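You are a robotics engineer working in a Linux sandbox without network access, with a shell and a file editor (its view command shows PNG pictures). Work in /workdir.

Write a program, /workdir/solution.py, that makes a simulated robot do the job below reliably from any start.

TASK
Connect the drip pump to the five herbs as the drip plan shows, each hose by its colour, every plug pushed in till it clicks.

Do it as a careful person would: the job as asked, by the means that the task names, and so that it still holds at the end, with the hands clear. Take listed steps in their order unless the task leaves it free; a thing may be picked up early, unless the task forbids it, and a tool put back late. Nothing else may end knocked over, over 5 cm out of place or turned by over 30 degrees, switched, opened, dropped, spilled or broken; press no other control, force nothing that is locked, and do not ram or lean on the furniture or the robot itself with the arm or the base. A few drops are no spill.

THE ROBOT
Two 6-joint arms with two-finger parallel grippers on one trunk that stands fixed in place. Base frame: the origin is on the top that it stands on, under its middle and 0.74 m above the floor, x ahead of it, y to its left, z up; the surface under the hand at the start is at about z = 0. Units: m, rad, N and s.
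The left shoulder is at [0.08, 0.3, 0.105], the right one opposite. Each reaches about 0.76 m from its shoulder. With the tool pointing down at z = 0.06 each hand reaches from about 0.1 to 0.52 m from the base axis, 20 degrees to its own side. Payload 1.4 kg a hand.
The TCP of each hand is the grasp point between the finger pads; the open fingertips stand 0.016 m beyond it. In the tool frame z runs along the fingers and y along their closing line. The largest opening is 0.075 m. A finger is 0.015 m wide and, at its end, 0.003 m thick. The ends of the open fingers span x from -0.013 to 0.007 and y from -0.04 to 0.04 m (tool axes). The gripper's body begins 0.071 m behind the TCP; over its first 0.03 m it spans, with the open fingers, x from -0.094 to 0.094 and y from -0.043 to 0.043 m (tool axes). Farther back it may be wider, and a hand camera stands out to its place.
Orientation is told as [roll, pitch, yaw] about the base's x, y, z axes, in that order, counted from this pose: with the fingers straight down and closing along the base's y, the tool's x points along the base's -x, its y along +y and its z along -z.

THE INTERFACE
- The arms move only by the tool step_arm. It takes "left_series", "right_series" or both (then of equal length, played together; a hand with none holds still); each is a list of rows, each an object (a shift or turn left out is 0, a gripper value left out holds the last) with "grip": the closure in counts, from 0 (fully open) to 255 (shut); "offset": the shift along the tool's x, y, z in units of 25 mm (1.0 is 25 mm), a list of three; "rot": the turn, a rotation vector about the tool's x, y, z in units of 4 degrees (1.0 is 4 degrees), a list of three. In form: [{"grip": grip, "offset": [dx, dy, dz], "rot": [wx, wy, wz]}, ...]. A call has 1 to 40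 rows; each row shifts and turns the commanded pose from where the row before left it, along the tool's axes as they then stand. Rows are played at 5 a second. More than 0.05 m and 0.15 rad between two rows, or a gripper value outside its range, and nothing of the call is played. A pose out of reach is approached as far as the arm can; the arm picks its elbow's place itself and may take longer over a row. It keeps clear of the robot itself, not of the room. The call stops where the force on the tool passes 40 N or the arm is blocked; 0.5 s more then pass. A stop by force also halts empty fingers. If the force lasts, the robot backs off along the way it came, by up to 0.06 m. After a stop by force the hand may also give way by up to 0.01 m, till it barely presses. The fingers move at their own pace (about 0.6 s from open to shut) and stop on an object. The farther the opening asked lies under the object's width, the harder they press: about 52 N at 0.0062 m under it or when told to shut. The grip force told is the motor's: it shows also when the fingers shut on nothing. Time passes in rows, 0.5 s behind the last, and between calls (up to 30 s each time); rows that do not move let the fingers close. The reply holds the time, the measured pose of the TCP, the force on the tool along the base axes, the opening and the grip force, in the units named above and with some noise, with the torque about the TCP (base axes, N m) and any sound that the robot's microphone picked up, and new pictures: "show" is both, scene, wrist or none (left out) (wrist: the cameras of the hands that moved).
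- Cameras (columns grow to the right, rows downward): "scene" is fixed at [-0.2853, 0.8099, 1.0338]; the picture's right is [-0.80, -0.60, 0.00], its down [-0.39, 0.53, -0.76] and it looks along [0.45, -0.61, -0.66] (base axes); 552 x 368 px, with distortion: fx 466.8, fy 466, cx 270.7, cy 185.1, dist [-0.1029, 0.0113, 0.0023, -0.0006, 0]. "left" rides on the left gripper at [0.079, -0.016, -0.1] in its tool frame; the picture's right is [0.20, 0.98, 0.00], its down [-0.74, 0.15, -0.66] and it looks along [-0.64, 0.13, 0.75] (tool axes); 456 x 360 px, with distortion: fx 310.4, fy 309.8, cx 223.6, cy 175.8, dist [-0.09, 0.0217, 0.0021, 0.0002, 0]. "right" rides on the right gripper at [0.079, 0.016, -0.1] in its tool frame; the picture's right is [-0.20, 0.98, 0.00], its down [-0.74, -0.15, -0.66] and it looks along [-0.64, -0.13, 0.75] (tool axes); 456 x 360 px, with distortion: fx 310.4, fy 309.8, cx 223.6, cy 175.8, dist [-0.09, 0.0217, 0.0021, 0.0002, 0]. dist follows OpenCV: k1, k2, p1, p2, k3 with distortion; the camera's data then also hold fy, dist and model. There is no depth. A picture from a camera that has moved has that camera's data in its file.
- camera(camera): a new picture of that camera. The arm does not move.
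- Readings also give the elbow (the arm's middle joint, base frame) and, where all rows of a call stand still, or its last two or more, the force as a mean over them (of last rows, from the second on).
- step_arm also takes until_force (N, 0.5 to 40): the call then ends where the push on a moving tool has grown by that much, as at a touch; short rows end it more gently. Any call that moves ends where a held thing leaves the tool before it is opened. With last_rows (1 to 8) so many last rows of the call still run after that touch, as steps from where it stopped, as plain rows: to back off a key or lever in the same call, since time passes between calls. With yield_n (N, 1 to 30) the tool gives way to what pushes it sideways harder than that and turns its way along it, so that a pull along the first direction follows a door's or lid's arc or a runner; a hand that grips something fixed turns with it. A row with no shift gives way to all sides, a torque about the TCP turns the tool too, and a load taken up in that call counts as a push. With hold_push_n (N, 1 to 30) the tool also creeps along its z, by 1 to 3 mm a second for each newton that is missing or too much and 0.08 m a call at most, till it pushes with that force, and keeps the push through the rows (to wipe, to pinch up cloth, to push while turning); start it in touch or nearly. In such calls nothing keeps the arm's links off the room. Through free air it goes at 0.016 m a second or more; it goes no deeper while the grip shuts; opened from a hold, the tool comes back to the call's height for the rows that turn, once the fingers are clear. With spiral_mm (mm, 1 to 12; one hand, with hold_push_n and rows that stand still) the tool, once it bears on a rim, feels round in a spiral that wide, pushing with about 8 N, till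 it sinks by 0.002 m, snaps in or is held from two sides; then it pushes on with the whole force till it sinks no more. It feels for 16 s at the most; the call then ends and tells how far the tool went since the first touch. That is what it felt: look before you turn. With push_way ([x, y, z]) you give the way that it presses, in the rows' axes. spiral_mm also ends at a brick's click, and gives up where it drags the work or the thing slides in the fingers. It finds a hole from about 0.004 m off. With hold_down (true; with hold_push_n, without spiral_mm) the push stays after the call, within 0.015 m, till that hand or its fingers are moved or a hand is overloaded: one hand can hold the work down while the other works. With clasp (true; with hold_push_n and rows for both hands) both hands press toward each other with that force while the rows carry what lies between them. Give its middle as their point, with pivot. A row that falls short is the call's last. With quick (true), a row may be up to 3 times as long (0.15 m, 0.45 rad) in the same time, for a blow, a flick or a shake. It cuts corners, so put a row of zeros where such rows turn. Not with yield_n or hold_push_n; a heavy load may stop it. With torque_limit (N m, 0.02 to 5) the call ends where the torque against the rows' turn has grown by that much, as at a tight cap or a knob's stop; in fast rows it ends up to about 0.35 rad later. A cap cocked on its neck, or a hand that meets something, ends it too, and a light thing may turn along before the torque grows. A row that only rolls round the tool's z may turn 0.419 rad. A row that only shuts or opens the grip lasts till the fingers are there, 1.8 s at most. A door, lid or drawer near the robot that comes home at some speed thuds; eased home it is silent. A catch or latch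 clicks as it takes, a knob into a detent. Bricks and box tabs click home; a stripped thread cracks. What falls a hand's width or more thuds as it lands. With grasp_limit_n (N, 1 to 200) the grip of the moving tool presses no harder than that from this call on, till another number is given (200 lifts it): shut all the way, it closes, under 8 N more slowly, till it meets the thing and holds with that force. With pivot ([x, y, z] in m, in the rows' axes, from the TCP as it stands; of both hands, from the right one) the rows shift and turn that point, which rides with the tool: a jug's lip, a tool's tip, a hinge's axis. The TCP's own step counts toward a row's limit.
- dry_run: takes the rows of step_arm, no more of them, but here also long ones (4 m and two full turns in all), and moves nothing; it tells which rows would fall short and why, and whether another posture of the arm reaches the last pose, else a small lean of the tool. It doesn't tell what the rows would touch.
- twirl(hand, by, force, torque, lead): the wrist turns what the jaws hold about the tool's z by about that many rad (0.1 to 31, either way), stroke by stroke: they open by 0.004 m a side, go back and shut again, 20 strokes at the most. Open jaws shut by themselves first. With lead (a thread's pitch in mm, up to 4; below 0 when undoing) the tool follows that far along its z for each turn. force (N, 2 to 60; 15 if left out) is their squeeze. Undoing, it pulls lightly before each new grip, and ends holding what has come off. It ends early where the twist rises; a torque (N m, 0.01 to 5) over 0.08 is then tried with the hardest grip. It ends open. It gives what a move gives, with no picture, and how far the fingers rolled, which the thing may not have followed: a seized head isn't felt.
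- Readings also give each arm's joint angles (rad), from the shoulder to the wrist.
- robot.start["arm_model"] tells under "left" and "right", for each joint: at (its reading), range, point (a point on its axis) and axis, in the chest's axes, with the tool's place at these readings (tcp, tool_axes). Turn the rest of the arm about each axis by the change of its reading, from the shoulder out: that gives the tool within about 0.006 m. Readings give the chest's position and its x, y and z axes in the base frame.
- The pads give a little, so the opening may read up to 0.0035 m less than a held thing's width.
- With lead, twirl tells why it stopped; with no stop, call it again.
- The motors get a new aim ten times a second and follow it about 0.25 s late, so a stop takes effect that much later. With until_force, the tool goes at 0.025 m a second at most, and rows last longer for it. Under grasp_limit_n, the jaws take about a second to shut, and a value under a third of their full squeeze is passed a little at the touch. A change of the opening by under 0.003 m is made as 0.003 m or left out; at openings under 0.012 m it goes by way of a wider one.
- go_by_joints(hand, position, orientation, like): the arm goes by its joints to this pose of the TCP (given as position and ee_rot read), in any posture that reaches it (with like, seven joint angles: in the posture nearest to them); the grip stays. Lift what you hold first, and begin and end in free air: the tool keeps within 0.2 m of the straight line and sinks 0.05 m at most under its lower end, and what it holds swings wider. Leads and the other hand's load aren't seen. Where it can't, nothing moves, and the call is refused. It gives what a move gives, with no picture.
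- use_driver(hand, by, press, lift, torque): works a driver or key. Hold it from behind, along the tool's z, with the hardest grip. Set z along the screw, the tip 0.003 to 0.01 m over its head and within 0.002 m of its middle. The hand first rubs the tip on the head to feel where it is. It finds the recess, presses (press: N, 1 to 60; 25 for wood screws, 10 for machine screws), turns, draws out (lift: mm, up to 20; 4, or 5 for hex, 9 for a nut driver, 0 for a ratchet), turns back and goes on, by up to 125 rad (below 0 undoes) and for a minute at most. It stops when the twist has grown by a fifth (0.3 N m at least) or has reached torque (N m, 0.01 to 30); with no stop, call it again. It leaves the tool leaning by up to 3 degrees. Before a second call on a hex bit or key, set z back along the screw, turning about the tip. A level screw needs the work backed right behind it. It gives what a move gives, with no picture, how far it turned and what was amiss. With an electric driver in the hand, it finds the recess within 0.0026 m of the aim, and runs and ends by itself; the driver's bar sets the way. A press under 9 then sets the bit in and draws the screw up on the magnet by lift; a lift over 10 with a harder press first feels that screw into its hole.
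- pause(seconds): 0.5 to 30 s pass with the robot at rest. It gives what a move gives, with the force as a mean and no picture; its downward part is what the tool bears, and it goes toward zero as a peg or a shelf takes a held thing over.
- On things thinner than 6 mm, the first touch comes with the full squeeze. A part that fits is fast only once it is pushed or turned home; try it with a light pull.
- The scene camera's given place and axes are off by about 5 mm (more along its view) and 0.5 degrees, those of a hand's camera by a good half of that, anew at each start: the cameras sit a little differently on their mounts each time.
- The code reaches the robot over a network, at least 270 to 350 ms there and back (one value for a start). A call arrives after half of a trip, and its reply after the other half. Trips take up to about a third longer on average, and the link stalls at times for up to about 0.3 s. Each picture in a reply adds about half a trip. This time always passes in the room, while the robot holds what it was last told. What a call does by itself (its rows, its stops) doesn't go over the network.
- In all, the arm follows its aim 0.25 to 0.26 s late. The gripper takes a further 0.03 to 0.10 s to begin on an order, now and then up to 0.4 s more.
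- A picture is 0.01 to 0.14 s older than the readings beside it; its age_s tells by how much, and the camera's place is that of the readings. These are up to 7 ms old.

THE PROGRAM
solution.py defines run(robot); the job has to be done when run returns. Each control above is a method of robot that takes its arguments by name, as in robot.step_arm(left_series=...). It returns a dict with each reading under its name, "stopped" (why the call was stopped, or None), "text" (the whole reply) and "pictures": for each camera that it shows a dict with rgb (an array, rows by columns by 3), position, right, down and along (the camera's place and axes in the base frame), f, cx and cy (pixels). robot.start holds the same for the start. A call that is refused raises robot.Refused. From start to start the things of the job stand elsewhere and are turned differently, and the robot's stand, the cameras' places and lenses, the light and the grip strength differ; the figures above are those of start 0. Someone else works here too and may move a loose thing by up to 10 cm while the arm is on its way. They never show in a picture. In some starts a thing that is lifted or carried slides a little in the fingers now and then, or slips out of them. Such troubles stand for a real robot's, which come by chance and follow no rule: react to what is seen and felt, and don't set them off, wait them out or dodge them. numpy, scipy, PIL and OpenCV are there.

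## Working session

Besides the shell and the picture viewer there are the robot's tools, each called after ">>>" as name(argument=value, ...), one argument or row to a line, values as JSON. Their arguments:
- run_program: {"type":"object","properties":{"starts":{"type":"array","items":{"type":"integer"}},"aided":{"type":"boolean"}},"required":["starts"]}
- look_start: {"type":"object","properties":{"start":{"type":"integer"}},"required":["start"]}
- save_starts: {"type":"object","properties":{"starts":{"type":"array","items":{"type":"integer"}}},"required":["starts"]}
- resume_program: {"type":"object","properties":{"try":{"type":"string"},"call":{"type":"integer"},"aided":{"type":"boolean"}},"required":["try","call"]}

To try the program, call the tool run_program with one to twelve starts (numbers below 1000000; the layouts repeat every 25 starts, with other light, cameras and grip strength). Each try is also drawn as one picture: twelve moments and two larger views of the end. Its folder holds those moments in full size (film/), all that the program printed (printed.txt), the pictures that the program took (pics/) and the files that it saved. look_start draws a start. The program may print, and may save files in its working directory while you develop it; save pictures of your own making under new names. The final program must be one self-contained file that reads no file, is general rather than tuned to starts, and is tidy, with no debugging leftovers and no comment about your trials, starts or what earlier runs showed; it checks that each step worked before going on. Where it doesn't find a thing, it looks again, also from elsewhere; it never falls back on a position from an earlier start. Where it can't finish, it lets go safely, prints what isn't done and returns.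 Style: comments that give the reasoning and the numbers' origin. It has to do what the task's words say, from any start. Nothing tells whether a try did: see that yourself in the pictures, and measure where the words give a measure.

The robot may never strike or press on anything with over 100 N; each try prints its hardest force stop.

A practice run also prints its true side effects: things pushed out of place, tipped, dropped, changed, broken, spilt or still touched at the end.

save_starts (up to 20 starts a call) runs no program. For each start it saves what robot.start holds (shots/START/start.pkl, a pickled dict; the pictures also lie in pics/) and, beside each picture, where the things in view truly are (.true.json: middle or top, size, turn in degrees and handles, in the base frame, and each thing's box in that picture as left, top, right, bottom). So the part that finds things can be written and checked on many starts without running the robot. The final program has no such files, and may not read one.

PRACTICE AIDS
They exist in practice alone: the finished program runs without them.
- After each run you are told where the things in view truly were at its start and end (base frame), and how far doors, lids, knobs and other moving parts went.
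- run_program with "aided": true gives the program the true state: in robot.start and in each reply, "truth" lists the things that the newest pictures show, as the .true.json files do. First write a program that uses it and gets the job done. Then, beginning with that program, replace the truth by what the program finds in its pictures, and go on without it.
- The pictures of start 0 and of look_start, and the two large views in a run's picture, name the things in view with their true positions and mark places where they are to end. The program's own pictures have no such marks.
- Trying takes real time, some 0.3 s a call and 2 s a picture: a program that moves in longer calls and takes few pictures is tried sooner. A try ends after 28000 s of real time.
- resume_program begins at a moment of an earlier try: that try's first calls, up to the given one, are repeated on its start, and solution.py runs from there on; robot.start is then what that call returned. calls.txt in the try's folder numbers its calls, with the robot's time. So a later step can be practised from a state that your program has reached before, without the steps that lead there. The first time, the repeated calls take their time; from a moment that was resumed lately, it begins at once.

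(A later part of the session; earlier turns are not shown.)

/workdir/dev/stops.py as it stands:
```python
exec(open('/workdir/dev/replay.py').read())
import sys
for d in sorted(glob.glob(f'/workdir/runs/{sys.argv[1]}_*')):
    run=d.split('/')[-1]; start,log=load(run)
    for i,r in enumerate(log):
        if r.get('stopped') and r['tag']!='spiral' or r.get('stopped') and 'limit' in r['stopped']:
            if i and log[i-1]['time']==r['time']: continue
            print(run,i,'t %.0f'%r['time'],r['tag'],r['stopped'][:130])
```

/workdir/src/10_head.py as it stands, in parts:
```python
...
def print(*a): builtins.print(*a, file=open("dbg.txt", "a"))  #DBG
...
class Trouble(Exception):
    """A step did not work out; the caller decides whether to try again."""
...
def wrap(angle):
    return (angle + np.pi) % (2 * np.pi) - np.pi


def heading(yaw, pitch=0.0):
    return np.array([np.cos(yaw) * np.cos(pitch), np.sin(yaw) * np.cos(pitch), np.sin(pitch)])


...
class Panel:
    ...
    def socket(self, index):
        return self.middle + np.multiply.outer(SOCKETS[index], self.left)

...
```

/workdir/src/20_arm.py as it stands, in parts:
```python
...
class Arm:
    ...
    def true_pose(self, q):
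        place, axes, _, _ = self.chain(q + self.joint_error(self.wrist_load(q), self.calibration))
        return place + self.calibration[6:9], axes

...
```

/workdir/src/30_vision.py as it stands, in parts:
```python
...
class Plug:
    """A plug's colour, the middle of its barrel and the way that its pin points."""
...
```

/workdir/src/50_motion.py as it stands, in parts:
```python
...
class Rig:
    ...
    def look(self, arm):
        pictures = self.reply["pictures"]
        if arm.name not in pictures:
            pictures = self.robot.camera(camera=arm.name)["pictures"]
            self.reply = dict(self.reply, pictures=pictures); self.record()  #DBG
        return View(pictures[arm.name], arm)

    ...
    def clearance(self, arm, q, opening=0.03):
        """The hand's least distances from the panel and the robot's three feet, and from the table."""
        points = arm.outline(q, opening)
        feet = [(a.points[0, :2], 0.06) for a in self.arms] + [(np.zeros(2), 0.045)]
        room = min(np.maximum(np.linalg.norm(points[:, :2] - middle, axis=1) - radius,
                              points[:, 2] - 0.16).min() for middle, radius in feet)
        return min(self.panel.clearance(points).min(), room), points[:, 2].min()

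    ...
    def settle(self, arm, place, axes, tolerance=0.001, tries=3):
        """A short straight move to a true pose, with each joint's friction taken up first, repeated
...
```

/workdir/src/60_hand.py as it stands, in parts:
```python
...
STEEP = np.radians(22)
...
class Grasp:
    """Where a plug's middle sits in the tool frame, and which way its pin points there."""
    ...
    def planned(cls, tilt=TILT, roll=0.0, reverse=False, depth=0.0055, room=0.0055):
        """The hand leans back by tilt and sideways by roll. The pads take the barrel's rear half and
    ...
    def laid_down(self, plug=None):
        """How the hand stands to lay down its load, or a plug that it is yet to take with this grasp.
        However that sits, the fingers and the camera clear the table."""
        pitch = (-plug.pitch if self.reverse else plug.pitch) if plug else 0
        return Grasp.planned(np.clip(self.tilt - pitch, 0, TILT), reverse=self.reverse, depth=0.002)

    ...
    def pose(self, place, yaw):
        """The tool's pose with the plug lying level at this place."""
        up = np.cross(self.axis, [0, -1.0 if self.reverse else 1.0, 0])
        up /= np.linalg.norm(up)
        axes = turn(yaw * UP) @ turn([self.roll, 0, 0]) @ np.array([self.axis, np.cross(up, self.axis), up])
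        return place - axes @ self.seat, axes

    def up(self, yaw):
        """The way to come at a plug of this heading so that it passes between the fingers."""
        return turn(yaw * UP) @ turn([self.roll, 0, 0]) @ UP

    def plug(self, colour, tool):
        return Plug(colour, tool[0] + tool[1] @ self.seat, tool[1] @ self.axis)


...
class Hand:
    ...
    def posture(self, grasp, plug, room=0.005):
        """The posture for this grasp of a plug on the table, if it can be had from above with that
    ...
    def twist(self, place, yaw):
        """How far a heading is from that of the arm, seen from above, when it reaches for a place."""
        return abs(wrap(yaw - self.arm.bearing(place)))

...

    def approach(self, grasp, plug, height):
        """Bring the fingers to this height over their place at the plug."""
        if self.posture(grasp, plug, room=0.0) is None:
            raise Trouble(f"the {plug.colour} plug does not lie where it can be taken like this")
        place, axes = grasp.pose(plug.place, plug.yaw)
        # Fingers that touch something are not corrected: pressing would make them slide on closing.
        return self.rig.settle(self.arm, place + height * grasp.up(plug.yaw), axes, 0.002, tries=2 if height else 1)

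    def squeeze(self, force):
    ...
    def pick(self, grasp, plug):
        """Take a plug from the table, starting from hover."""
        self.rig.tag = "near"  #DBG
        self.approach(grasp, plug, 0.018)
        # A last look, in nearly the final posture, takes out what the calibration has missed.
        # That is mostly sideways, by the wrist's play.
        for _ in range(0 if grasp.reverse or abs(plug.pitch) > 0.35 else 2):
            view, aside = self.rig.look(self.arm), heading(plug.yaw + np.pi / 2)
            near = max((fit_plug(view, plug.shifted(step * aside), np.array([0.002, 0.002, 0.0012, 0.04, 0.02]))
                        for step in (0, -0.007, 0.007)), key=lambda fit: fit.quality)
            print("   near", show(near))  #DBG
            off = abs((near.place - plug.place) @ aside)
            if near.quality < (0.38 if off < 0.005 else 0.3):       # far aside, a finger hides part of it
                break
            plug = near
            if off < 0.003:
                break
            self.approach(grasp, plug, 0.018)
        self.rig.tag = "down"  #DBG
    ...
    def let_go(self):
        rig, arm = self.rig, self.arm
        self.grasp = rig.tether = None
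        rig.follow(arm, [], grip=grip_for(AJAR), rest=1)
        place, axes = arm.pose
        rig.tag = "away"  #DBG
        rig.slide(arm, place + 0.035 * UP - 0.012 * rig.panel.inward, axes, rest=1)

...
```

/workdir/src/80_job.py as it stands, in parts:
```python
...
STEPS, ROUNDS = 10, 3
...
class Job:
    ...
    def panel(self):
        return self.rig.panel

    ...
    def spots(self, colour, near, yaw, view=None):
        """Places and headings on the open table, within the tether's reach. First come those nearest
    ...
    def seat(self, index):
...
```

```bash
cd /workdir && cat src/80_job.py
```

```text
# ---------------------------------------------------------------------------- the job

# Left-hand poses (x, y, z, yaw and tilt in degrees), mirrored for the right hand, that show the
# table and the sockets with every joint in several positions. The first three have open fingers.
SURVEY = [(0.20, 0.20, 0.12, -50, 6), (0.20, 0.30, 0.10, -30, 0), (0.22, 0.36, 0.08, 17, 0),
          (0.20, 0.30, 0.15, 10, 15), (0.32, 0.30, 0.08, 0, 40), (0.26, 0.20, 0.13, -35, 15),
          (0.17, 0.12, 0.19, -65, 20), (0.26, -0.04, 0.08, -60, 38), (0.26, 0.00, 0.14, -5, 20),
          (0.32, 0.04, 0.08, 0, 40), (0.22, 0.04, 0.14, 45, 12), (0.27, 0.27, 0.10, 55, 30)]
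# Places to look at when a plug isn't where it was expected; each view covers about 0.3 m.
SEARCH = [np.array([x, y, 0.0]) for x in (0.33, 0.18) for y in (-0.48, -0.24, 0.0, 0.24, 0.48)]
# How far the hand may lean sideways to get at a plug, in degrees: readily, and if it has to.
EASY_ROLLS, HARD_ROLLS = [0, 12], [22, 30]

# A plug takes one step if all goes well, and some four if it has to be drawn out and handed over.
STEPS, ROUNDS = 10, 3
# The whole job takes some 1000 s. What has not worked in three times that long is left undone.
PATIENCE = 3000


class Job:
    def __init__(self, robot):
        self.rig = Rig(robot)
        self.hands = [Hand(self.rig, arm) for arm in self.rig.arms]
        self.plan = {}
        self.expected = {}      # for each socket of the plan: where its plug was last seen or taken
        self.missed = 0         # how often in a row the plug at hand could not be taken
        # The sockets whose plugs ...
        self.clicked = set()    # have clicked
        self.awkward = set()    # have given trouble
        self.handed = set()     # have been laid down to be taken anew
        self.stubborn = set()   # have withstood the hardest push

    @property
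    def panel(self):
        return self.rig.panel

    # ------------------------------------------------------------------ looking

    def tour(self, arm, lift):
        """The survey's pictures of one arm, taken that much higher."""
        views = []
        self.rig.tag = "survey"  #DBG
        for i, (x, y, z, yaw, tilt) in enumerate(SURVEY):
            q, _ = arm.reach(np.array([x, y * arm.side, z + lift]),
                             hand_axes(np.radians(yaw) * arm.side, np.radians(tilt)))
            with tolerating("Leaving out a picture"):
                views.append(self.rig.travel(arm, q, 0.07, grip=OPEN if i < 3 else SHUT, rest=2, look=True))
        colours = [colour for colour in map(View.table_colour, views) if colour is not None]
        if len(views) < len(SURVEY) - 3 or not colours:
            raise Trouble(f"the {arm.name} hand's camera has seen too little")
        arm.table_colour = np.median(colours, axis=0)
        return views

    def survey(self):
        """Calibrate both arms and find the panel; returns the plugs seen."""
        rig = self.rig
        for arm in rig.arms:            # the hands start over the racks, close to the plan's board
            with tolerating("Drawing back all the same"):
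                rig.slide(arm, np.array([0.27, 0.28 * arm.side, 0.16]), hand_axes(0, np.radians(12)), rest=2)
            rig.reset_aim(arm)
        for lift in (0.0, 0.015, 0.03):
            with tolerating("Looking round again"):
                for arm in rig.arms:
                    arm.calibration = Arm.PRIOR.copy()
                adjustment = Adjustment(rig.arms, [view for arm in rig.arms for view in self.tour(arm, lift)],
                                        rig.panel)
                errors = adjustment.run()
                print("fit", np.round(errors, 2), adjustment.panel.middle, adjustment.panel.yaw)  #DBG
                if max(errors) > 0.7:   # twice what the marks' grain leaves
                    raise Trouble("the pictures do not agree")
                rig.panel = adjustment.panel
                return adjustment.plugs
        raise Trouble("the arms could not be calibrated")

    def read_plan(self):
        self.rig.tag = "plan"  #DBG
        for tilt, aside in ((59, 0.18), (56, 0.18), (62, 0.18), (59, 0.12)):
            for arm in sorted(self.rig.arms, key=lambda arm: arm.parked):
                # From up here the whole plan fits between the fingertips and the picture's edge.
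                place = np.array([0.2, self.panel.middle[1] + aside * arm.side, 0.38])
                q, _ = arm.reach(place, hand_axes(-2.4 * aside * arm.side, np.radians(tilt)))
                with tolerating("Looking at the plan from elsewhere"):
                    plan = read_plan(self.rig.travel(arm, q, grip=SHUT, rest=2, look=True), self.panel)
                    if plan:
                        return plan
        raise Trouble("the drip plan could not be read")

    def views_of(self, place):
        """Pictures of a place from above, each from another side."""
        rig = self.rig
        # In the tool's frame the place is to lie 0.3 m from the camera, just short of the open fingertips.
        # Next to an arm's foot it takes a slanting view by the other arm, if need be from farther off.
        for tilt, ahead in ((10, [-0.043, 0, 0.16]), (35, [-0.043, 0, 0.16]), (35, [-0.099, 0, 0.28])):
            for arm, swing in itertools.product(sorted(rig.arms, key=lambda arm: arm.parked), (0, 0.9, -0.9)):
                axes = hand_axes(0.6 * arm.bearing(place) + swing * arm.side, np.radians(tilt))
                q, miss = arm.reach(place * [1, 1, 0] - axes @ ahead, axes)
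                if miss < 0.02 and rig.clearance(arm, q, 0.075)[0] > 0.02:
                    rig.tag = "find"  #DBG
                    rig.park(rig.other(arm))
                    path = rig.route(arm, q)
                    if path:
                        yield rig.follow(arm, path, grip=OPEN, rest=1, look=True)

    def loose_plugs(self, view, index):
        """The plugs on the table that may be the one for this socket, the likeliest first."""
        colour, other = self.hose_of(index)
        plugs = [plug for plug in find_plugs(view, colour, self.panel) if self.panel.gap(plug.place) > 0]
        if other in self.panel.seated:      # seen from above, a seated plug seems to lie on the table
            seated = self.panel.socket(other) - np.outer([0.005, 0.025], self.panel.inward)
            width = 2 * BARREL_R * view.focal / np.linalg.norm(seated[0] - view.place)
            plugs = [plug for plug in plugs if np.linalg.norm(plug.place - seated[1]) < HOSE_LENGTH + 0.07
                     and np.linalg.norm(view.project(seated) - plug.pixel, axis=1).min() > width]
        else:                           # of two loose ends, each points to its own socket's side
            side = np.sign(SOCKETS[index] - SOCKETS[other]) * self.panel.left
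            plugs = [plug for plug in plugs if np.linalg.norm(plug.place - self.expected[index])
                     < np.linalg.norm(plug.place - self.expected[other]) + 0.3 * plug.axis @ side]
        return sorted(plugs, key=lambda plug: np.linalg.norm(plug.place - self.expected[index])
                      + 0.1 * (3 - plug.barrel - plug.pin - plug.collar))

    def find(self, index):
        """The loose plug for a socket, as it lies now; None if it isn't on the open table."""
        colour, other = self.hose_of(index)
        expected, views = self.expected[index], []

        def sightings(place, count):
            for view in itertools.islice(self.views_of(place), count):
                views.append(view)
                yield from self.loose_plugs(view, index)[:1]

        def clarity(plug):
            """Above 0 if both of its ends show, and from near enough to tell which is which."""
            return min(plug.pin, plug.collar) - (0.2 if plug.whole and plug.range < 0.38 else 1.2)

        places = sorted(SEARCH, key=lambda place: np.linalg.norm(place - expected))
        for place, count in [(expected, 3)] + [(place, 1) for place in places]:
            plug = next(sightings(place, count), None)
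            if plug and clarity(plug) < 0:
                self.expected[index] = plug.place
                seen = [plug] if clarity(plug) >= -0.2 else []      # from afar it may be something else
                for again in sightings(plug.place, 3):
                    seen.append(again)
                    if clarity(again) > 0:
                        break
                print("   unclear", np.round([clarity(p) for p in [plug] + seen], 2), [round(np.degrees(p.yaw)) for p in seen])  #DBG
                plug = max(seen, key=clarity, default=None)
            self.expected[index] = plug.place if plug else expected
            if plug:
                print("  found", show(plug), "match %.2f %.2f %.2f" % (plug.barrel, plug.pin, plug.collar), "moved %.0f" % (1000 * np.linalg.norm(plug.place - expected)))  #DBG
                return self.triangulate(plug) if index in self.awkward else plug
        # It is hidden or off the table, beyond the last of its hose that shows.
        stretches = [stretch.place for view in views for stretch in find_hose(view, colour, self.panel)]
        spans = [np.linalg.norm(place - self.expected[other]) for place in stretches]
        self.expected[index] = max(((span, place) for span, place in zip(spans, stretches) if 0.1 < span < HOSE_LENGTH),
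                                   key=lambda item: item[0], default=(0, expected))[1]
        print("  not found; hose ends at", np.round(self.expected[index] * 1000), len(stretches))  #DBG
        return None

    def triangulate(self, plug):
        """One view misplaces a plug that doesn't lie on the table, so look from two more sides."""
        views = (view for view in self.views_of(plug.place) if np.linalg.norm(view.place - plug.view.place) > 0.08)
        views = [plug.view, *itertools.islice(views, 2)]
        if len(views) > 1:
            found = locate_plug(views, plug)
            print("  located", show(found), np.round(found.shares, 2), self.hands[0].truth(None, found))  #DBG
            if found.aloft and sorted(found.shares)[-2] > 0.55:
                return found
        return plug

    # ------------------------------------------------------------------ planning

    def hose_of(self, index):
        """The colour that belongs in a socket, and the socket of that hose's other end."""
        return next((colour, sum(ends) - index) for colour, ends in self.plan.items() if index in ends)

    def servers(self, index):
        """The hands that can push a plug into this socket, the one that is at work first."""
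        return sorted((hand for hand in self.hands if hand.serves(index)), key=lambda hand: hand.arm.parked)

    def grasps(self, plug, hands, tilts, rolls, **options):
        """Hands and grasps that can take a plug, in the order of these rolls (degrees) and tilts.
        Next to the panel or to an arm's foot the hand has to lean away."""
        for roll in np.radians([way * roll for roll in rolls for way in ((1, -1) if roll else (1,))]):
            for tilt in tilts:
                grasp = Grasp.planned(tilt, roll, **options)
                for hand in sorted(hands, key=lambda hand: hand.arm.parked):
                    if hand.can_get_to(grasp, plug):
                        yield hand, grasp

    def choose(self, plug, index, setbacks):
        """A hand and grasp for a plug, a spot to take it to, if any, and whether that hand goes on
        to the socket. For that it has to reach the socket and take the plug from behind."""
        servers = self.servers(index)
        others = [hand for hand in self.hands if hand not in servers]
        if plug.pitch > np.radians(45):
            # Its hose lets a rearing plug yield by 25 degrees, so the heading can partly suit the arm.
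            suits = heading(np.mean([hand.arm.bearing(plug.place) for hand in servers or others]))
            aside = np.cross(UP, plug.axis + 0.4 * suits)
            plug.axis = np.cross(np.cross(aside, plug.axis), aside)
            plug.axis /= np.linalg.norm(plug.axis)
        if setbacks % 2 == 0 and not plug.aloft:        # after a setback the other way gets its turn
            for hand, grasp in self.grasps(plug, servers, [TILT], [0]):
                return hand, grasp, None, True
        fallback = None
        for rolls in (EASY_ROLLS, HARD_ROLLS):
            for hands, reverse in ((servers, False), (others, False), (servers, True), (others, True)):
                onward = hands is servers and not reverse
                tilts = np.array([STEEP, STEEP / 3, TILT])
                if plug.aloft:          # as far as the hand can, it follows the plug's pitch
                    tilts = [*np.clip(tilts + (-plug.pitch if reverse else plug.pitch), 0, FLATTEST), TILT, STEEP]
                # Pressing flat pushes the plug further up between the fingers, so that needs room.
                ways = self.grasps(plug, hands, dict.fromkeys(tilts), rolls, reverse=reverse,
                                   depth=0.003 if onward and not plug.aloft else 0.0055)
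                for hand, grasp in itertools.islice(ways, 1):
                    spot = (self.pressing_spot(hand, grasp, plug) if onward
                            else self.handover_spot(hand, grasp, plug, index, servers))
                    if spot:
                        return hand, grasp, spot, onward
                    fallback = fallback or (hand, grasp)
        if fallback:                    # at least nearer to the socket
            nearer = Plug(plug.colour, self.panel.socket(index) - 0.17 * self.panel.inward, plug.axis)
            hand, grasp = fallback
            return hand, grasp, self.resting_spot(hand, grasp.laid_down(plug), nearer), False
        return None

    def lies_open(self, plug):
        """Whether some hand can readily take a plug."""
        return any(hand.posture(Grasp.planned(tilt, way * np.radians(roll), reverse), plug) is not None
                   for roll in EASY_ROLLS for way in (1, -1) for tilt in (STEEP, STEEP / 3, TILT)
                   for reverse in (False, True) for hand in self.hands)

    def spots(self, colour, near, yaw, view=None):
        """Places and headings on the open table, within the tether's reach. First come those nearest
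        to a place and to yaw(places), and on which a view shows no other hose."""
        places = np.array([(x, y, BARREL_R) for x in np.arange(0.18, 0.35, 0.015)
                           for y in np.arange(-0.48, 0.49, 0.015)])
        places = places[self.rig.within_tether(places, 0.05)]
        yaws = np.radians(np.arange(-135, 136, 15))
        # A turn by 0.1 rad counts like a shift by 0.01 m, and a hose in the way like 0.2 m.
        cost = (np.linalg.norm(places - near, axis=1)[:, None]
                + 0.1 * np.abs(wrap(yaws - np.reshape(yaw(places), (-1, 1)))))
        if view and len(places):
            taken = np.max([shade for name, shade in view.shades.items() if name != colour], axis=0)
< truncated lines 243-301 >
...    self.expected[index] = place
        span = self.expected[other] - place
        if other not in self.panel.seated:
            self.expected[other] = place + span * min(1.0, 0.42 / np.linalg.norm(span))

    def tug(self, index, plug):
        """Draw a plug that can't be taken, or isn't on the table, into the open by its hose."""
        colour, other = self.hose_of(index)
        end = plug.place if plug else self.expected[index]

        def holds(view, near, hands):
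            """Ways to take the hose, those nearest to a place and clear of other hoses first."""
            stretches = [s for s in find_hose(view, colour, self.panel)
                         if np.linalg.norm([s.place - end, s.place - self.expected[other]], axis=1).min() > 0.05]
            for stretch in sorted(stretches, key=lambda s: np.linalg.norm(s.place - near) + 0.15 * s.crowding):
                for way in (stretch.axis, -stretch.axis):
                    stretch = Plug(colour, stretch.place, way)
                    for hand, grasp in self.grasps(stretch, hands, np.radians([15]), EASY_ROLLS, depth=0.002, room=HOSE_R):
                        yield hand, grasp, stretch

        for share in (0.2, 0.55, 0.2, 0.8):
            view = next(self.views_of(end + share * (self.expected[other] - end)), None)
            hold = next(holds(view, end, self.hands), None) if view else None
            # Where a hose arches, it seems to lie elsewhere till the camera is in line with it.
            for _ in range(3 if hold else 0):
                hand, grasp, stretch = hold
                print("  tug", hand.arm.name, show(stretch), showg(grasp))  #DBG
                hold = next((h for h in holds(hand.hover(grasp, stretch), stretch.place, [hand])
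                             if h[2].axis @ stretch.axis > 0.5), None)
                if not hold:
                    break
                if np.linalg.norm(hold[2].place - stretch.place) < 0.02:
                    return self.draw(*hold, end, index)
        raise Trouble(f"the {colour} hose cannot be reached")

    def draw(self, hand, grasp, stretch, end, index):
        rig, arm = self.rig, hand.arm
        tail = np.linalg.norm(stretch.place - end)
        # Toward the robot and along the hose, so that the plug has to follow.
        ideal = stretch.shifted(0.06 * (stretch.place - end) / tail - 0.15 * self.panel.inward)
        self.tether(index)
        if rig.tether:                  # only the hose that is seen to be there can be counted on
            anchor, length = rig.tether
            rig.tether = anchor, min(length, np.linalg.norm(stretch.place - anchor) + 0.07)
        spot = self.resting_spot(hand, grasp.laid_down(), ideal)
        rig.tag = "hose"  #DBG
        hand.approach(grasp, stretch, 0.018)
        rig.look(arm)  #DBG
        hand.approach(grasp, stretch, 0)
        hand.squeeze(LIGHT / 2)         # a hose that is held fast then runs through the fingers
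        print("   gap", arm.opening, "to", show(spot))  #DBG
        if not 0.6 * 2 * HOSE_R < arm.opening < 1.4 * 2 * HOSE_R:
            raise Trouble(f"the fingers did not close on the {stretch.colour} hose alone")
        hand.grasp = grasp
        hand.put_down(spot, 0.05)
        self.moved(index, spot.place + tail * (end - spot.place) / np.linalg.norm(end - spot.place) * [1, 1, 0])

    def look_closely(self, hand, grasp, plug, index):
        """Go above a plug and measure it once more, as it may have been moved meanwhile."""
        if plug.aloft:                  # up there it has no neighbours, and its place is less sure
            seen = locate_plug(plug.views + [hand.hover(grasp, plug, AJAR + 0.01)], plug)
            print("   seen aloft", show(seen), np.round(seen.shares, 2), hand.truth(None, seen))  #DBG
            if seen.shares[-1] < 0.45 or np.linalg.norm(seen.place - plug.place) > 0.02:
                raise Trouble(f"the {plug.colour} plug is not where it was seen")
            axis = seen.axis - np.cross(UP, heading(plug.yaw)) * (np.cross(UP, heading(plug.yaw)) @ seen.axis)
            trusted = axis @ heading(plug.yaw) > 0 and seen.axis @ plug.axis > 0.7
            return Plug(plug.colour, seen.place, axis / np.linalg.norm(axis) if trusted else plug.axis)
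        view = hand.hover(grasp, plug)
        seen = [p for p in self.loose_plugs(view, index)
                if np.linalg.norm(p.place - plug.place) < 0.03 and abs(p.axis @ plug.axis) > 0.8]
        print("   seen", [show(p) for p in seen])  #DBG
        if seen:
            plug = Plug(plug.colour, seen[0].place, seen[0].axis * np.sign(seen[0].axis @ plug.axis))
        if not grasp.reverse:           # this also finds white, which may not show in the hand's shadow
            fit = fit_plug(view, plug, np.array([0.003, 0.0015 if seen else 0.003, 0.0015, 0.08, 0.08]))
            print("   fit ", show(fit), hand.truth(view, fit))  #DBG
            if fit.quality > 0.38:
                plug, seen = fit, True
        if not seen:
            raise Trouble(f"the {plug.colour} plug is not where it was seen")
        return plug

    def fetch(self, index, setbacks):
        """Bring a loose plug to its socket, or at least to where it is easier to take."""
        plug = self.find(index)
        if not plug and self.standing_out(index) is not None:       # it stayed there when it slipped
            self.panel.seated[index] = self.hose_of(index)[0]
            return
        self.tether(index)
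        way = self.choose(plug, index, setbacks) if plug and self.missed < 2 else None
        self.rig.tether = None
        if not way:
            self.missed = 0
            return self.tug(index, plug)
        hand, grasp, spot, onward = way
        print("  take", hand.arm.name, showg(grasp), "onward" if onward else "hand over", spot and show(spot), "t %.0f" % self.rig.reply["time"])  #DBG
        self.missed += 1
        plug = self.look_closely(hand, grasp, plug, index)
        flatter = Grasp.planned(TILT + np.clip(plug.pitch, 0, 0.12))        # its nose may lie on a hose
        hand.pick(grasp if spot or hand.posture(flatter, plug) is None else flatter, plug)
        self.missed = 0
        self.tether(index)
        if spot:
            self.moved(index, spot.place)
            if not onward:
                self.handed.add(index)
                return hand.put_down(spot)
            hand.press_flat(spot)
        self.moved(index, self.panel.socket(index) - 0.06 * self.panel.inward)
        clicked = hand.insert(plug.colour, index)
        self.panel.seated[index] = plug.colour
        if clicked:
            self.clicked.add(index)
            hand.let_go()
        elif hand.press_home(plug.colour, index):
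            self.clicked.add(index)

    def standing_out(self, index):
        """Look at a socket: how far its plug is short of home, or None if it holds no such plug."""
        panel, colour = self.panel, self.hose_of(index)[0]
        plug = Plug(colour, panel.socket(index) - (BARREL_HALF + DETENT / 2) * panel.inward, panel.inward)
        for hand in self.servers(index):
            view = hand.hover(Grasp.planned(), plug, 0.075)
            self.rig.log[-1]["tag"] = "check"  #DBG
            seen = fit_plug(view, plug, np.array([0.002, 0.002, 0.0004, 0.02, 0.01]))
            share = PlugPatch(view, colour, seen.place).match(seen.place, seen.axis)[0]
            print("  check", index, show(seen), "out %.1f share %.2f" % ((panel.gap(seen.place) - BARREL_HALF) * 1000, share), hand.truth(view, seen))  #DBG
            ring = fit_sockets(view, panel, panel.socket(index)[None], np.array([0.002, 0.002, 0.001]))[1]
            print("    ring q %.2f" % ring)  #DBG
            # A bare ring shows 0.7 of its edges or more, one with a plug in it about 0.3.
            if ring < 0.6 and (seen.quality > 0.5 or seen.quality > 0.35 and share > 0.5):
                return panel.gap(seen.place) - BARREL_HALF
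        return None

    def finish_plug(self, index):
        """Push home a plug that sits in its hole without having clicked, with the other hand if that
        reaches. If it withstands this too, a pull tells whether it is fast all the same, or whether
        something is caught under it."""
        colour = self.hose_of(index)[0]
        if self.standing_out(index) is None:
            del self.panel.seated[index]
            raise Trouble(f"the {colour} plug has dropped out of its socket")
        if index in self.stubborn:
            self.stubborn.remove(index)
            hand = self.servers(index)[0]
            if hand.pull_out(colour, index):
                del self.panel.seated[index]
                raise Trouble(f"the {colour} plug has to go in anew")
            hand.let_go()
        elif not self.servers(index)[-1].press_home(colour, index):
            self.stubborn.add(index)
            raise Trouble(f"the {colour} plug does not click")
        self.clicked.add(index)

    def empty_hands(self, index):
        """After trouble: lay down what is held, away from the panel, and open the fingers."""
        for hand in self.hands:
            with tolerating("Letting go where the hand is"):
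                if hand.grasp and hand.holds_plug() and index not in self.panel.seated:
                    colour = self.hose_of(index)[0]
                    if hand.draw_back():
                        spot = self.resting_spot(hand, hand.grasp.laid_down(), hand.grasp.plug(colour, hand.arm.pose))
                        self.moved(index, spot.place)
                        hand.put_down(spot)
                    else:
                        self.panel.seated[index] = colour
            with tolerating("The hand could not be lifted"):
                if hand.grasp or not hand.arm.parked and hand.arm.opening < AJAR - 0.002:
                    hand.let_go()
        self.rig.tether = None

    def seat(self, index):
        print("socket", index, self.hose_of(index)[0], "t %.0f" % self.rig.reply["time"])  #DBG
        setbacks = self.missed = 0
        for _ in range(STEPS):
            if index in self.clicked or self.rig.reply["time"] > PATIENCE:
                return
            try:
                if index in self.panel.seated:
                    self.finish_plug(index)
                else:
                    self.fetch(index, setbacks)
                setbacks = 0
            except Trouble as trouble:
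                print(f"Trying again: {trouble}.")
                setbacks += 1
                self.awkward.add(index)
                self.empty_hands(index)

    def check(self):
        """Hoses that cross may have pulled on plugs that were seated before."""
        for index in sorted(self.clicked, key=lambda index: SOCKETS[index]):
            with tolerating("Going by the click alone"):
                out = self.standing_out(index)
                # Seated plugs measure up to 1 mm. One that has only crept back doesn't click anew.
                if out is not None and out > 0.0013:
                    print("  crept back")  #DBG
                    self.servers(index)[0].press_home(self.hose_of(index)[0], index)
                    out = self.standing_out(index)
                if out is None or out > DETENT / 2:
                    self.clicked.remove(index)
                if out is None:
                    del self.panel.seated[index]
            self.empty_hands(index)

    def assign(self, plugs):
        """Settle which end of each hose goes where, and where to look for it first. Returns the sockets
        whose plugs were not seen to lie open."""
        doubtful = []
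        for colour, (outlet, pot) in self.plan.items():
            # The end that lies toward the pot's side goes to the pot, so the hose makes no loop.
            side = np.sign(SOCKETS[pot]) * self.panel.left
            ends = sorted((plug for plug in plugs if plug.colour == colour), key=lambda p: p.place @ side)
            places = [plug.place for plug in ends]
            if not ends:
                places = [np.array([0.3, 0, 0]) + reach * side for reach in (-0.22, 0.22)]
            elif np.linalg.norm(places[0] - places[-1]) < 0.2:      # one end only: the hose runs back
                places = sorted([places[0], places[0] - HOSE_LENGTH * np.sign(ends[0].axis @ side) * side],
                                key=lambda place: place @ side)
            for index, place in ((outlet, places[0]), (pot, places[-1])):
                self.expected[index] = place
                if not any(plug.place is place and self.lies_open(plug) for plug in ends):
                    doubtful.append(index)
        return doubtful

    def lay_open(self, index):
        """Draw a plug into the open while no hose is plugged in that this could pull out again."""
        print("open", index, self.hose_of(index)[0], "t %.0f" % self.rig.reply["time"])  #DBG
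        for _ in range(3):
            with tolerating("Trying again"):
                plug = self.find(index)
                if plug and self.lies_open(plug):
                    return
                self.tug(index, plug)
            self.empty_hands(index)

    def connect(self):
        plugs = self.survey()
        print("plugs", [show(p) for p in plugs])  #DBG
        self.plan = self.read_plan()
        for index in self.assign(plugs):
            self.lay_open(index)
        # Hoses next to the panel go first, before seated ones hang over them.
        hoses = sorted(self.plan.values(), key=lambda ends: min(self.panel.gap(self.expected[i]) for i in ends))
        for _ in range(ROUNDS):
            for outlet, pot in hoses:
                self.seat(pot)
                self.seat(outlet)
            self.check()
            if len(self.clicked) == 2 * len(hoses):
                break

    def stand_clear(self):
        for hand in self.hands:
            with tolerating("Lifting the hand instead"):
                self.rig.park(hand.arm)
            with tolerating("The hand stays where it is"):
                if not hand.arm.parked:
                    hand.let_go()

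    def report(self):
        if not self.plan:
            print("Not done: no hose is connected.")
        for colour, (outlet, pot) in self.plan.items():
            for index, name in ((outlet, f"outlet {outlet + 1}"), (pot, f"pot {pot - len(OUTLETS) + 1} from the left")):
                if index not in self.clicked:
                    print(f"Not done: the {colour} hose has not clicked in at {name}.")
        if self.plan and len(self.clicked) == 2 * len(self.plan):
            print("All five hoses are connected as the plan shows.")


def run(robot):
    job = Job(robot)
    try:  #DBG
        with tolerating("Giving up"):
            job.connect()
        job.stand_clear()
        job.report()
    finally:  #DBG
        builtins.print("clicked", sorted(job.clicked), "seated", sorted(job.panel.seated), "t %.0f" % job.rig.reply["time"])  #DBG
        pickle.dump((robot.start, job.rig.log), open("log.pkl", "wb"))  #DBG
```

```bash
cd /workdir && sed -n 228,305p src/80_job.py; cat dev/f.sh dev/g.sh dev/stats.sh
```

```text
                   for roll in EASY_ROLLS for way in (1, -1) for tilt in (STEEP, STEEP / 3, TILT)
                   for reverse in (False, True) for hand in self.hands)

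    def spots(self, colour, near, yaw, view=None):
        """Places and headings on the open table, within the tether's reach. First come those nearest
        to a place and to yaw(places), and on which a view shows no other hose."""
        places = np.array([(x, y, BARREL_R) for x in np.arange(0.18, 0.35, 0.015)
                           for y in np.arange(-0.48, 0.49, 0.015)])
        places = places[self.rig.within_tether(places, 0.05)]
        yaws = np.radians(np.arange(-135, 136, 15))
        # A turn by 0.1 rad counts like a shift by 0.01 m, and a hose in the way like 0.2 m.
        cost = (np.linalg.norm(places - near, axis=1)[:, None]
                + 0.1 * np.abs(wrap(yaws - np.reshape(yaw(places), (-1, 1)))))
        if view and len(places):
            taken = np.max([shade for name, shade in view.shades.items() if name != colour], axis=0)
            taken = cv2.GaussianBlur(taken, (0, 0), 0.01 * view.focal / 0.28)
            for along in (-0.018, 0, 0.018):
                points = places[:, None] + along * heading(yaws, 0 * yaws).T
                pixels = view.project(points.reshape(-1, 3)).reshape(*cost.shape, 2).astype(np.float32)
                cost += 0.4 * cv2.remap(taken, pixels, None, cv2.INTER_LINEAR, borderValue=0.15)
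        tried = []
        for i, k in zip(*np.unravel_index(np.argsort(cost, axis=None), cost.shape)):
            if not any(k == j and np.linalg.norm(places[i] - place) < 0.04 for place, j in tried):
                tried.append((places[i], k))
                yield Plug(colour, places[i], heading(yaws[k]))

    def pressing_spot(self, hand, grasp, plug):
        """Where a hand can press a plug flat, with the wrist well inside its range."""
        steps = flattening(-np.inf if plug.aloft else grasp.tilt)
        return next((spot for spot in self.spots(plug.colour, plug.place, lambda _: plug.yaw, plug.view)
                     if hand.twist(spot.place, spot.yaw) < np.radians(60)
                     and all(hand.posture(step, spot, 0.02) is not None for step in steps)), None)

    def handover_spot(self, hand, grasp, plug, index, servers):
        """Where a hand can leave a plug for one that seats it. Once let go, the plug turns to point
        away from the hose's other end, give or take the 25 degrees left here of the wrist's 110."""
        end, socket = self.expected[self.hose_of(index)[1]], self.panel.socket(index)
        # Pushed far back along itself, the hose would kink.
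        span = min(np.linalg.norm(plug.place - end), np.linalg.norm(socket - end)) - 0.08
        # If it has been let go before, it shows by how much a kink in the hose changes that.
        kink = plug.yaw - np.arctan2(*(plug.place - end)[1::-1]) if index in self.handed else 0.0

        def away(places):
            return np.arctan2(*(places - end).T[1::-1]) + kink

        for spot in self.spots(plug.colour, socket - 0.17 * self.panel.inward, away, plug.view):
            sprung = Plug(plug.colour, spot.place, heading(away(spot.place)))
            takers = [server for server in servers if server.twist(spot.place, sprung.yaw) < np.radians(85)]
            if (takers and abs(wrap(spot.yaw - sprung.yaw)) < np.radians(50)
                    and np.linalg.norm(spot.place - end) > span
                    and hand.posture(grasp.laid_down(plug), spot, 0.015) is not None
                    and any(taker.posture(Grasp.planned(STEEP), sprung, 0.015) is not None for taker in takers)):
                return spot
        return None

    def resting_spot(self, hand, grasp, plug):
        """The spot nearest to a place and heading where a hand can lay down what it holds."""
        for spot in self.spots(plug.colour, plug.place, lambda _: plug.yaw):
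            if hand.posture(grasp, spot, 0.02) is not None:
                return spot
        raise Trouble(f"there is no room to lay the {plug.colour} hose down")

    # ------------------------------------------------------------------ doing

    def tether(self, index):
        """Keep the hand within the hose's length of its other end, if that is plugged in."""
        other = self.hose_of(index)[1]
        anchor = self.panel.socket(other) - 0.04 * self.panel.inward
        self.rig.tether = (anchor, HOSE_LENGTH + 0.02) if other in self.panel.seated else None

    def moved(self, index, place):
        """Note that a plug was taken to this place, drawing its hose's other end after it."""
        other = self.hose_of(index)[1]
        self.expected[index] = place
        span = self.expected[other] - place
        if other not in self.panel.seated:
            self.expected[other] = place + span * min(1.0, 0.42 / np.linalg.norm(span))

#!/bin/sh
grep -vE "^(     F|      settle|    ring|   (expect|ring|now|seen|near|miss|fit|pressed|out lag|no route|tight|not adm|in hand|slid|regrasp miss)|plan|plugs|fit)" /workdir/runs/$1/dbg.txt | sed -E 's/ pitch -?0.0 q 0.00//g; s/ seat \[[^]]*\]//; s/ skew -?0.0//; s/ twist \[[^]]*\] F \[[^]]*\]//; s/  +/ /g' | cut -c1-130 | uniq
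#!/bin/sh
# only the sockets that gave trouble
/workdir/dev/f.sh $1 | grep -vE "^ (check|unclear|gap|spiral)" | sed -E 's/ ERR .*//; s/ q 0.00//; s/Trying again: /! /; s/\. / /g; s/\.\]/]/g; s/\[ /[/g' | cut -c1-100 | awk '/^(socket|open)/{if(bad)printf "%s",buf; buf="";bad=0} {buf=buf $0 "\n"} /^(!| tug| crept)/{bad=1} END{if(bad)printf "%s",buf}'
#!/bin/sh
# usage: stats.sh RUN : troubles, spirals and pushes of a batch
cd /workdir/runs
cat $1_*/dbg.txt | grep -E "^(Trying|The |Letting|Not )" | sed -E 's/(red|green|blue|yellow|white) //; s/(left|right) //g; s/row [0-9]+//' | cut -c1-110 | sort | uniq -c | sort -rn
echo spirals; cat $1_*/dbg.txt | grep "^   spiral" | awk '{k=$2; if(index($0,"snap"))k=k" snap"; c[k]++} END{for(k in c)print k,c[k]}'
echo pushes; for f in $1_*/dbg.txt; do awk -v f=$f '/spiral/{ph="1:"} /regrasp/{ph="2:"} /^     F/{ if(index($0,"snap") && !d && $2!=2){printf "%s%s%s ",ph,$2,($3=="rock"?"r":""); d=1} } /spiral|regrasp/{d=0; if(index($0,"snap")){printf "S ";d=1}} END{print " " f}' $f; done
```

```bash
cd /workdir && dev/g.sh 030_start89 | head -60
```

```text
open 2 red t 114
 not found; hose ends at [405 -76 3] 78
 tug right red [373 -31 3] yaw 109 tilt 15.0 roll -12
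 found red [287 -152 8] yaw -56 match 0.88 0.47 0.62 moved 150
socket 8 yellow t 847
 found yellow [155 -314 8] yaw 90 match 0.90 0.97 0.00 moved 3
 take right tilt 22.0 roll 12 onward yellow [210 -240 8] yaw 75 t 878
! the yellow plug sits badly in the fingers.
 found yellow [390 -200 8] yaw -166 match 0.97 0.87 0.47 moved 49
 located yellow [379 -199 20] yaw -153 pitch -43.5 [0.91 0.91 0.92]
 take right tilt 50.8 roll 0 rev hand over yellow [300 -210 8] yaw -45 t 935
! the fingers did not close on the yellow plug alone.
 found yellow [396 -192 8] yaw -160 match 0.95 0.85 0.59 moved 11
 located yellow [388 -193 20] yaw -150 pitch -45.9 [0.91 0.94 0.92]
 take right tilt 53.2 roll 0 rev hand over yellow [285 -240 8] yaw -75 t 968
 found yellow [273 -247 8] yaw -107 match 0.72 0.66 0.27 moved 14
 located yellow [270 -248 11] yaw -106 pitch -1.4 [0.71 0.75 0.72]
 take right tilt 22.0 roll 0 rev hand over yellow [285 -435 8] yaw -135 t 1017
! the right arm stopped in row 4 (right hand): the force on the tool passed its limit at 88 N (the r
 found yellow [276 -245 8] yaw -140 match 0.91 0.32 0.34 moved 4
 located yellow [276 -243 10] yaw -140 pitch -0.3 [0.9 0.74 0.74]
 take left tilt 41.0 roll 12 hand over yellow [255 -180 8] yaw -135 t 1066
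 found yellow [259 -174 8] yaw -140 match 0.96 0.66 0.54 moved 7
 located yellow [253 -176 14] yaw -136 pitch -14.0 [0.92 0.91 0.91]
 take left tilt 22.0 roll 0 hand over yellow [255 -180 8] yaw -135 t 1152
 found yellow [264 -170 8] yaw -136 match 0.96 0.70 0.44 moved 14
 located yellow [259 -172 14] yaw -129 pitch -16.9 [0.92 0.9 0.9 ]
 take left tilt 24.1 roll 0 hand over yellow [255 -180 8] yaw -135 t 1243
 found yellow [259 -171 8] yaw -136 match 0.96 0.70 0.49 moved 10
 located yellow [254 -173 14] yaw -132 pitch -14.2 [0.92 0.91 0.91]
 take left tilt 22.0 roll 0 hand over yellow [255 -180 8] yaw -135 t 1328
 found yellow [260 -169 8] yaw -139 match 0.96 0.69 0.53 moved 12
 located yellow [254 -171 14] yaw -135 pitch -14.6 [0.92 0.91 0.9 ]
 take left tilt 26.4 roll 0 hand over yellow [255 -180 8] yaw -135 t 1411
 found yellow [259 -172 8] yaw -133 match 0.96 0.69 0.41 moved 9
 located yellow [254 -174 14] yaw -128 pitch -14.2 [0.92 0.91 0.9 ]
 take left tilt 22.0 roll 0 hand over yellow [255 -180 8] yaw -135 t 1496
socket 1 yellow t 1546
 found yellow [114 246 8] yaw 117 match 0.93 0.70 0.78 moved 98
 tug right yellow [149 186 3] yaw 114 tilt 15.0 roll 0
 found yellow [144 176 8] yaw 120 match 0.94 0.76 0.78 moved 7
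 take right tilt 41.0 roll 0 onward None t 1604
socket 8 yellow t 1686
 found yellow [267 -311 8] yaw -127 match 0.93 0.71 0.61 moved 131
 located yellow [262 -309 12] yaw -126 pitch -0.7 [0.91 0.9 0.91]
 take right tilt 22.0 roll 0 rev hand over yellow [255 -180 8] yaw -120 t 1720
 found yellow [223 -261 8] yaw -133 match 0.94 0.68 0.50 moved 87
 located yellow [225 -261 7] yaw -135 pitch 1.3 [0.93 0.83 0.85]
 take left tilt 22.0 roll 12 hand over yellow [300 210 8] yaw 75 t 1769
! the yellow plug does not lie where it can be taken like this.
 found yellow [223 -260 8] yaw -133 match 0.94 0.68 0.41 moved 1
 located yellow [224 -260 8] yaw -135 pitch 1.4 [0.93 0.8 0.84]
 take left tilt 41.0 roll 0 hand over yellow [300 180 8] yaw 45 t 1812
! the yellow plug does not lie where it can be taken like this.
 found yellow [223 -261 8] yaw -133 match 0.95 0.68 0.58 moved 0
 located yellow [224 -260 8] yaw -131 pitch -4.3 [0.93 0.81 0.84]
 tug right yellow [222 -136 3] yaw 104 tilt 15.0 roll 0
 found yellow [229 -224 8] yaw -116 match 0.95 0.70 0.41 moved 30
 located yellow [223 -224 15] yaw -110 pitch -7.9 [0.9 0.89 0.91]
 take left tilt 33.1 roll 0 hand over yellow [255 -180 8] yaw -105 t 1901
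```

```bash
cd /workdir && cat runs/030_*/dbg.txt runs/029_*/dbg.txt | grep "^   miss" | sed 's/.*\[//; s/\]//' | python3 -c "
import sys, numpy as np
a=np.array([[float(x) for x in l.split()] for l in sys.stdin])
print(len(a)); print(np.percentile(a[:,2],[0,1,2,5,10,25,50,75,90,99,100])); print(np.sort(a[:,2])[:25]); print(np.percentile(np.hypot(a[:,0],a[:,1]),[50,75,90,99]))
"; grep -n "drift" -r src dev | head
```

```text
201
[-9.4 -7.5 -6.5 -4.8 -3.9 -2.3 -1.  -0.2  0.4  1.6  2. ]
[-9.4 -8.8 -7.5 -7.1 -6.5 -6.2 -6.1 -6.1 -6.  -5.6 -4.8 -4.6 -4.5 -4.4
 -4.3 -4.1 -4.1 -4.  -4.  -3.9 -3.9 -3.7 -3.7 -3.7 -3.7]
[1.22065556 2.1023796  4.03112887 7.12811335]
src/50_motion.py:171:        if np.abs(arm.command - arm.q).max() > 0.04:    # the aim drifts by about 1 mm a call
```

```bash
cd /workdir && python3 - <<'EOF'
import re
def sub(path, old, new, n=1):
    s = open(path).read()
    assert s.count(old) == n, (path, old, s.count(old))
    open(path, "w").write(s.replace(old, new))

# C: staged descent
sub("src/60_hand.py", '''    def approach(self, grasp, plug, height):
        """Bring the fingers to this height over their place at the plug."""
        if self.posture(grasp, plug, room=0.0) is None:
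            raise Trouble(f"the {plug.colour} plug does not lie where it can be taken like this")
        place, axes = grasp.pose(plug.place, plug.yaw)
        # Fingers that touch something are not corrected: pressing would make them slide on closing.
        return self.rig.settle(self.arm, place + height * grasp.up(plug.yaw), axes, 0.002, tries=2 if height else 1)
''', '''    def approach(self, grasp, plug):
        """Bring the fingertips just over a plug."""
        if self.posture(grasp, plug, room=0.0) is None:
            raise Trouble(f"the {plug.colour} plug does not lie where it can be taken like this")
        place, axes = grasp.pose(plug.place, plug.yaw)
        self.rig.settle(self.arm, place + 0.018 * grasp.up(plug.yaw), axes, 0.002, tries=2)

    def descend(self, grasp, plug):
        """Lower the fingers round a plug. Each millimetre that they are held up costs 4 N, so they go
        by steps, and give up where they stand on the barrel or on a hose that lies across it."""
        place, axes = grasp.pose(plug.place, plug.yaw)
        self.rig.tag = "down"  #DBG
        for height, short in ((0.011, 0.004), (0.005, 0.004), (0.0, 0.007)):
            miss = self.rig.settle(self.arm, place + height * grasp.up(plug.yaw), axes, tries=1)
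            print("   miss", height, np.round(miss * 1000, 1))  #DBG
            if miss[2] < -short:
                self.let_go()
                raise Trouble(f"something keeps the fingers off the {plug.colour} hose")
''')
sub("src/60_hand.py", '''        self.rig.tag = "near"  #DBG
        self.approach(grasp, plug, 0.018)
''', '''        self.rig.tag = "near"  #DBG
        self.approach(grasp, plug)
''')
sub("src/60_hand.py", '''            self.approach(grasp, plug, 0.018)
        self.rig.tag = "down"  #DBG
        miss = self.approach(grasp, plug, 0)
        print("   miss", np.round(miss * 1000, 1))  #DBG
        if miss[2] < -0.007:            # a finger stands on the barrel, and closing would jam it
            self.let_go()
            raise Trouble(f"something keeps the fingers off the {plug.colour} plug")
''', '''            self.approach(grasp, plug)
        self.descend(grasp, plug)
''')
sub("src/80_job.py", '''        hand.approach(grasp, stretch, 0.018)
        rig.look(arm)  #DBG
        hand.approach(grasp, stretch, 0)
''', '''        hand.approach(grasp, stretch)
        rig.look(arm)  #DBG
        hand.descend(grasp, stretch)
''')

# B: handover
sub("src/80_job.py", '''        # If it has been let go before, it shows by how much a kink in the hose changes that.
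        kink = plug.yaw - np.arctan2(*(plug.place - end)[1::-1]) if index in self.handed else 0.0

        def away(places):
            return np.arctan2(*(places - end).T[1::-1]) + kink

        for spot in self.spots(plug.colour, socket - 0.17 * self.panel.inward, away, plug.view):
            sprung = Plug(plug.colour, spot.place, heading(away(spot.place)))
            takers = [server for server in servers if server.twist(spot.place, sprung.yaw) < np.radians(85)]
            if (takers and abs(wrap(spot.yaw - sprung.yaw)) < np.radians(50)
                    and np.linalg.norm(spot.place - end) > span
                    and hand.posture(grasp.laid_down(plug), spot, 0.015) is not None
                    and any(taker.posture(Grasp.planned(STEEP), sprung, 0.015) is not None for taker in takers)):
                return spot
        return None
''', '''
        def away(places):
            return np.arctan2(*(places - end).T[1::-1])

        # If it has been let go before, it shows by how much a kink in the hose changes that.
        for kink in [plug.yaw - away(plug.place)] * (index in self.handed) + [0.0]:
            for spot in self.spots(plug.colour, socket - 0.17 * self.panel.inward, away, plug.view):
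                sprung = Plug(plug.colour, spot.place, heading(away(spot.place) + kink))
                takers = [server for server in servers if server.twist(spot.place, sprung.yaw) < np.radians(85)]
                if (takers and abs(wrap(spot.yaw - away(spot.place))) < np.radians(50)
                        and np.linalg.norm(spot.place - end) > span
                        and hand.posture(grasp.laid_down(plug), spot, 0.015) is not None
                        and any(taker.posture(Grasp.planned(STEEP), sprung, 0.015) is not None for taker in takers)):
                    return spot
        return None
''')
sub("src/80_job.py", '''        if fallback:                    # at least nearer to the socket
            nearer = Plug(plug.colour, self.panel.socket(index) - 0.17 * self.panel.inward, plug.axis)
''', '''        if fallback:                    # at least nearer to the socket, and turned toward it
            nearer = Plug(plug.colour, self.panel.socket(index) - 0.17 * self.panel.inward, self.panel.inward)
''')
sub("src/80_job.py", '''        for _ in range(ROUNDS):
            for outlet, pot in hoses:
                self.seat(pot)
                self.seat(outlet)
''', '''        for _ in range(ROUNDS):
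            for outlet, pot in hoses:
                self.seat(pot)
                if pot in self.panel.seated:    # tied to the pump, the hose can't be turned to suit a pot's hand
                    self.seat(outlet)
''')

# E: awkward view postures
sub("src/80_job.py", '''                if miss < 0.02 and rig.clearance(arm, q, 0.075)[0] > 0.02:
''', '''                # From over its own shoulder, or fully stretched, an arm has no good way on.
                easy = arm.true_pose(q)[0][0] > 0.09 and q[2] > 0.45
                if miss < 0.02 and easy and rig.clearance(arm, q, 0.075)[0] > 0.02:
''')
EOF
grep -n "travel(" src/*.py | grep -v "def travel"; python3 dev/stops.py 030 | cut -c1-220
```

```text
src/60_hand.py:131:        return rig.travel(arm, rig.raised(arm, above, 0.0, 0.01), grip=grip_for(opening), rest=2, look=True)
src/60_hand.py:202:        rig.travel(arm, arm.reach(place + 0.02 * UP, axes)[0], height)
src/60_hand.py:247:            rig.travel(arm, arm.reach(place + 0.012 * UP - 0.008 * panel.inward, axes)[0])
src/60_hand.py:401:            rig.travel(arm, arm.reach(place + 0.03 * UP, axes)[0], grip=grip_for(AJAR))
src/80_job.py:47:                views.append(self.rig.travel(arm, q, 0.07, grip=OPEN if i < 3 else SHUT, rest=2, look=True))
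src/80_job.py:83:                    plan = read_plan(self.rig.travel(arm, q, grip=SHUT, rest=2, look=True), self.panel)
030_start75 131 t 387 spiral stopped in row 3 (left hand): the force on the tool passed its limit at 44 N (the readings are from after the stop); the commanded
030_start77 590 t 1624 put stopped in row 13 (left hand): the held thing left the tool; the commanded pose is now the measured one
030_start79 196 t 545 carry stopped in row 3 (right hand): the held thing left the tool; the commanded pose is now the measured one
030_start86 124 t 358 spiral stopped in row 3 (right hand): the force on the tool passed its limit at 40 N (the readings are from after the stop); the commande
030_start86 153 t 437 carry stopped in row 18 (right hand): the held thing left the tool; the commanded pose is now the measured one
030_start86 345 t 1014 hose stopped in row 4 (right hand): the force on the tool passed its limit at 40 N (the readings are from after the stop); the commande
030_start86 570 t 1737 shut stopped in row 1 (left hand): the force on the tool passed its limit at 40 N (the readings are from after the stop); the commanded
030_start89 224 t 606 spiral stopped in row 3 (left hand): the force on the tool passed its limit at 40 N (the readings are from after the stop); the commanded
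030_start89 390 t 1035 down stopped in row 4 (right hand): the force on the tool passed its limit at 88 N (the readings are from after the stop); the commande
030_start89 705 t 2259 put stopped in row 32 (left hand): the force on the tool passed its limit at 40 N (the readings are from after the stop); the commande
030_start89 776 t 2475 put stopped in row 1 (left hand): the held thing left the tool; the commanded pose is now the measured one
030_start89 799 t 2544 put stopped in row 4 (left hand): the held thing left the tool; the commanded pose is now the measured one
030_start94 289 t 796 find stopped in row 11 (left hand): the force on the tool passed its limit at 60 N (the readings are from after the stop); the commande
030_start96 248 t 720 low stopped in row 7 (left hand): the force on the tool passed its limit at 45 N (the readings are from after the stop); the commanded
```

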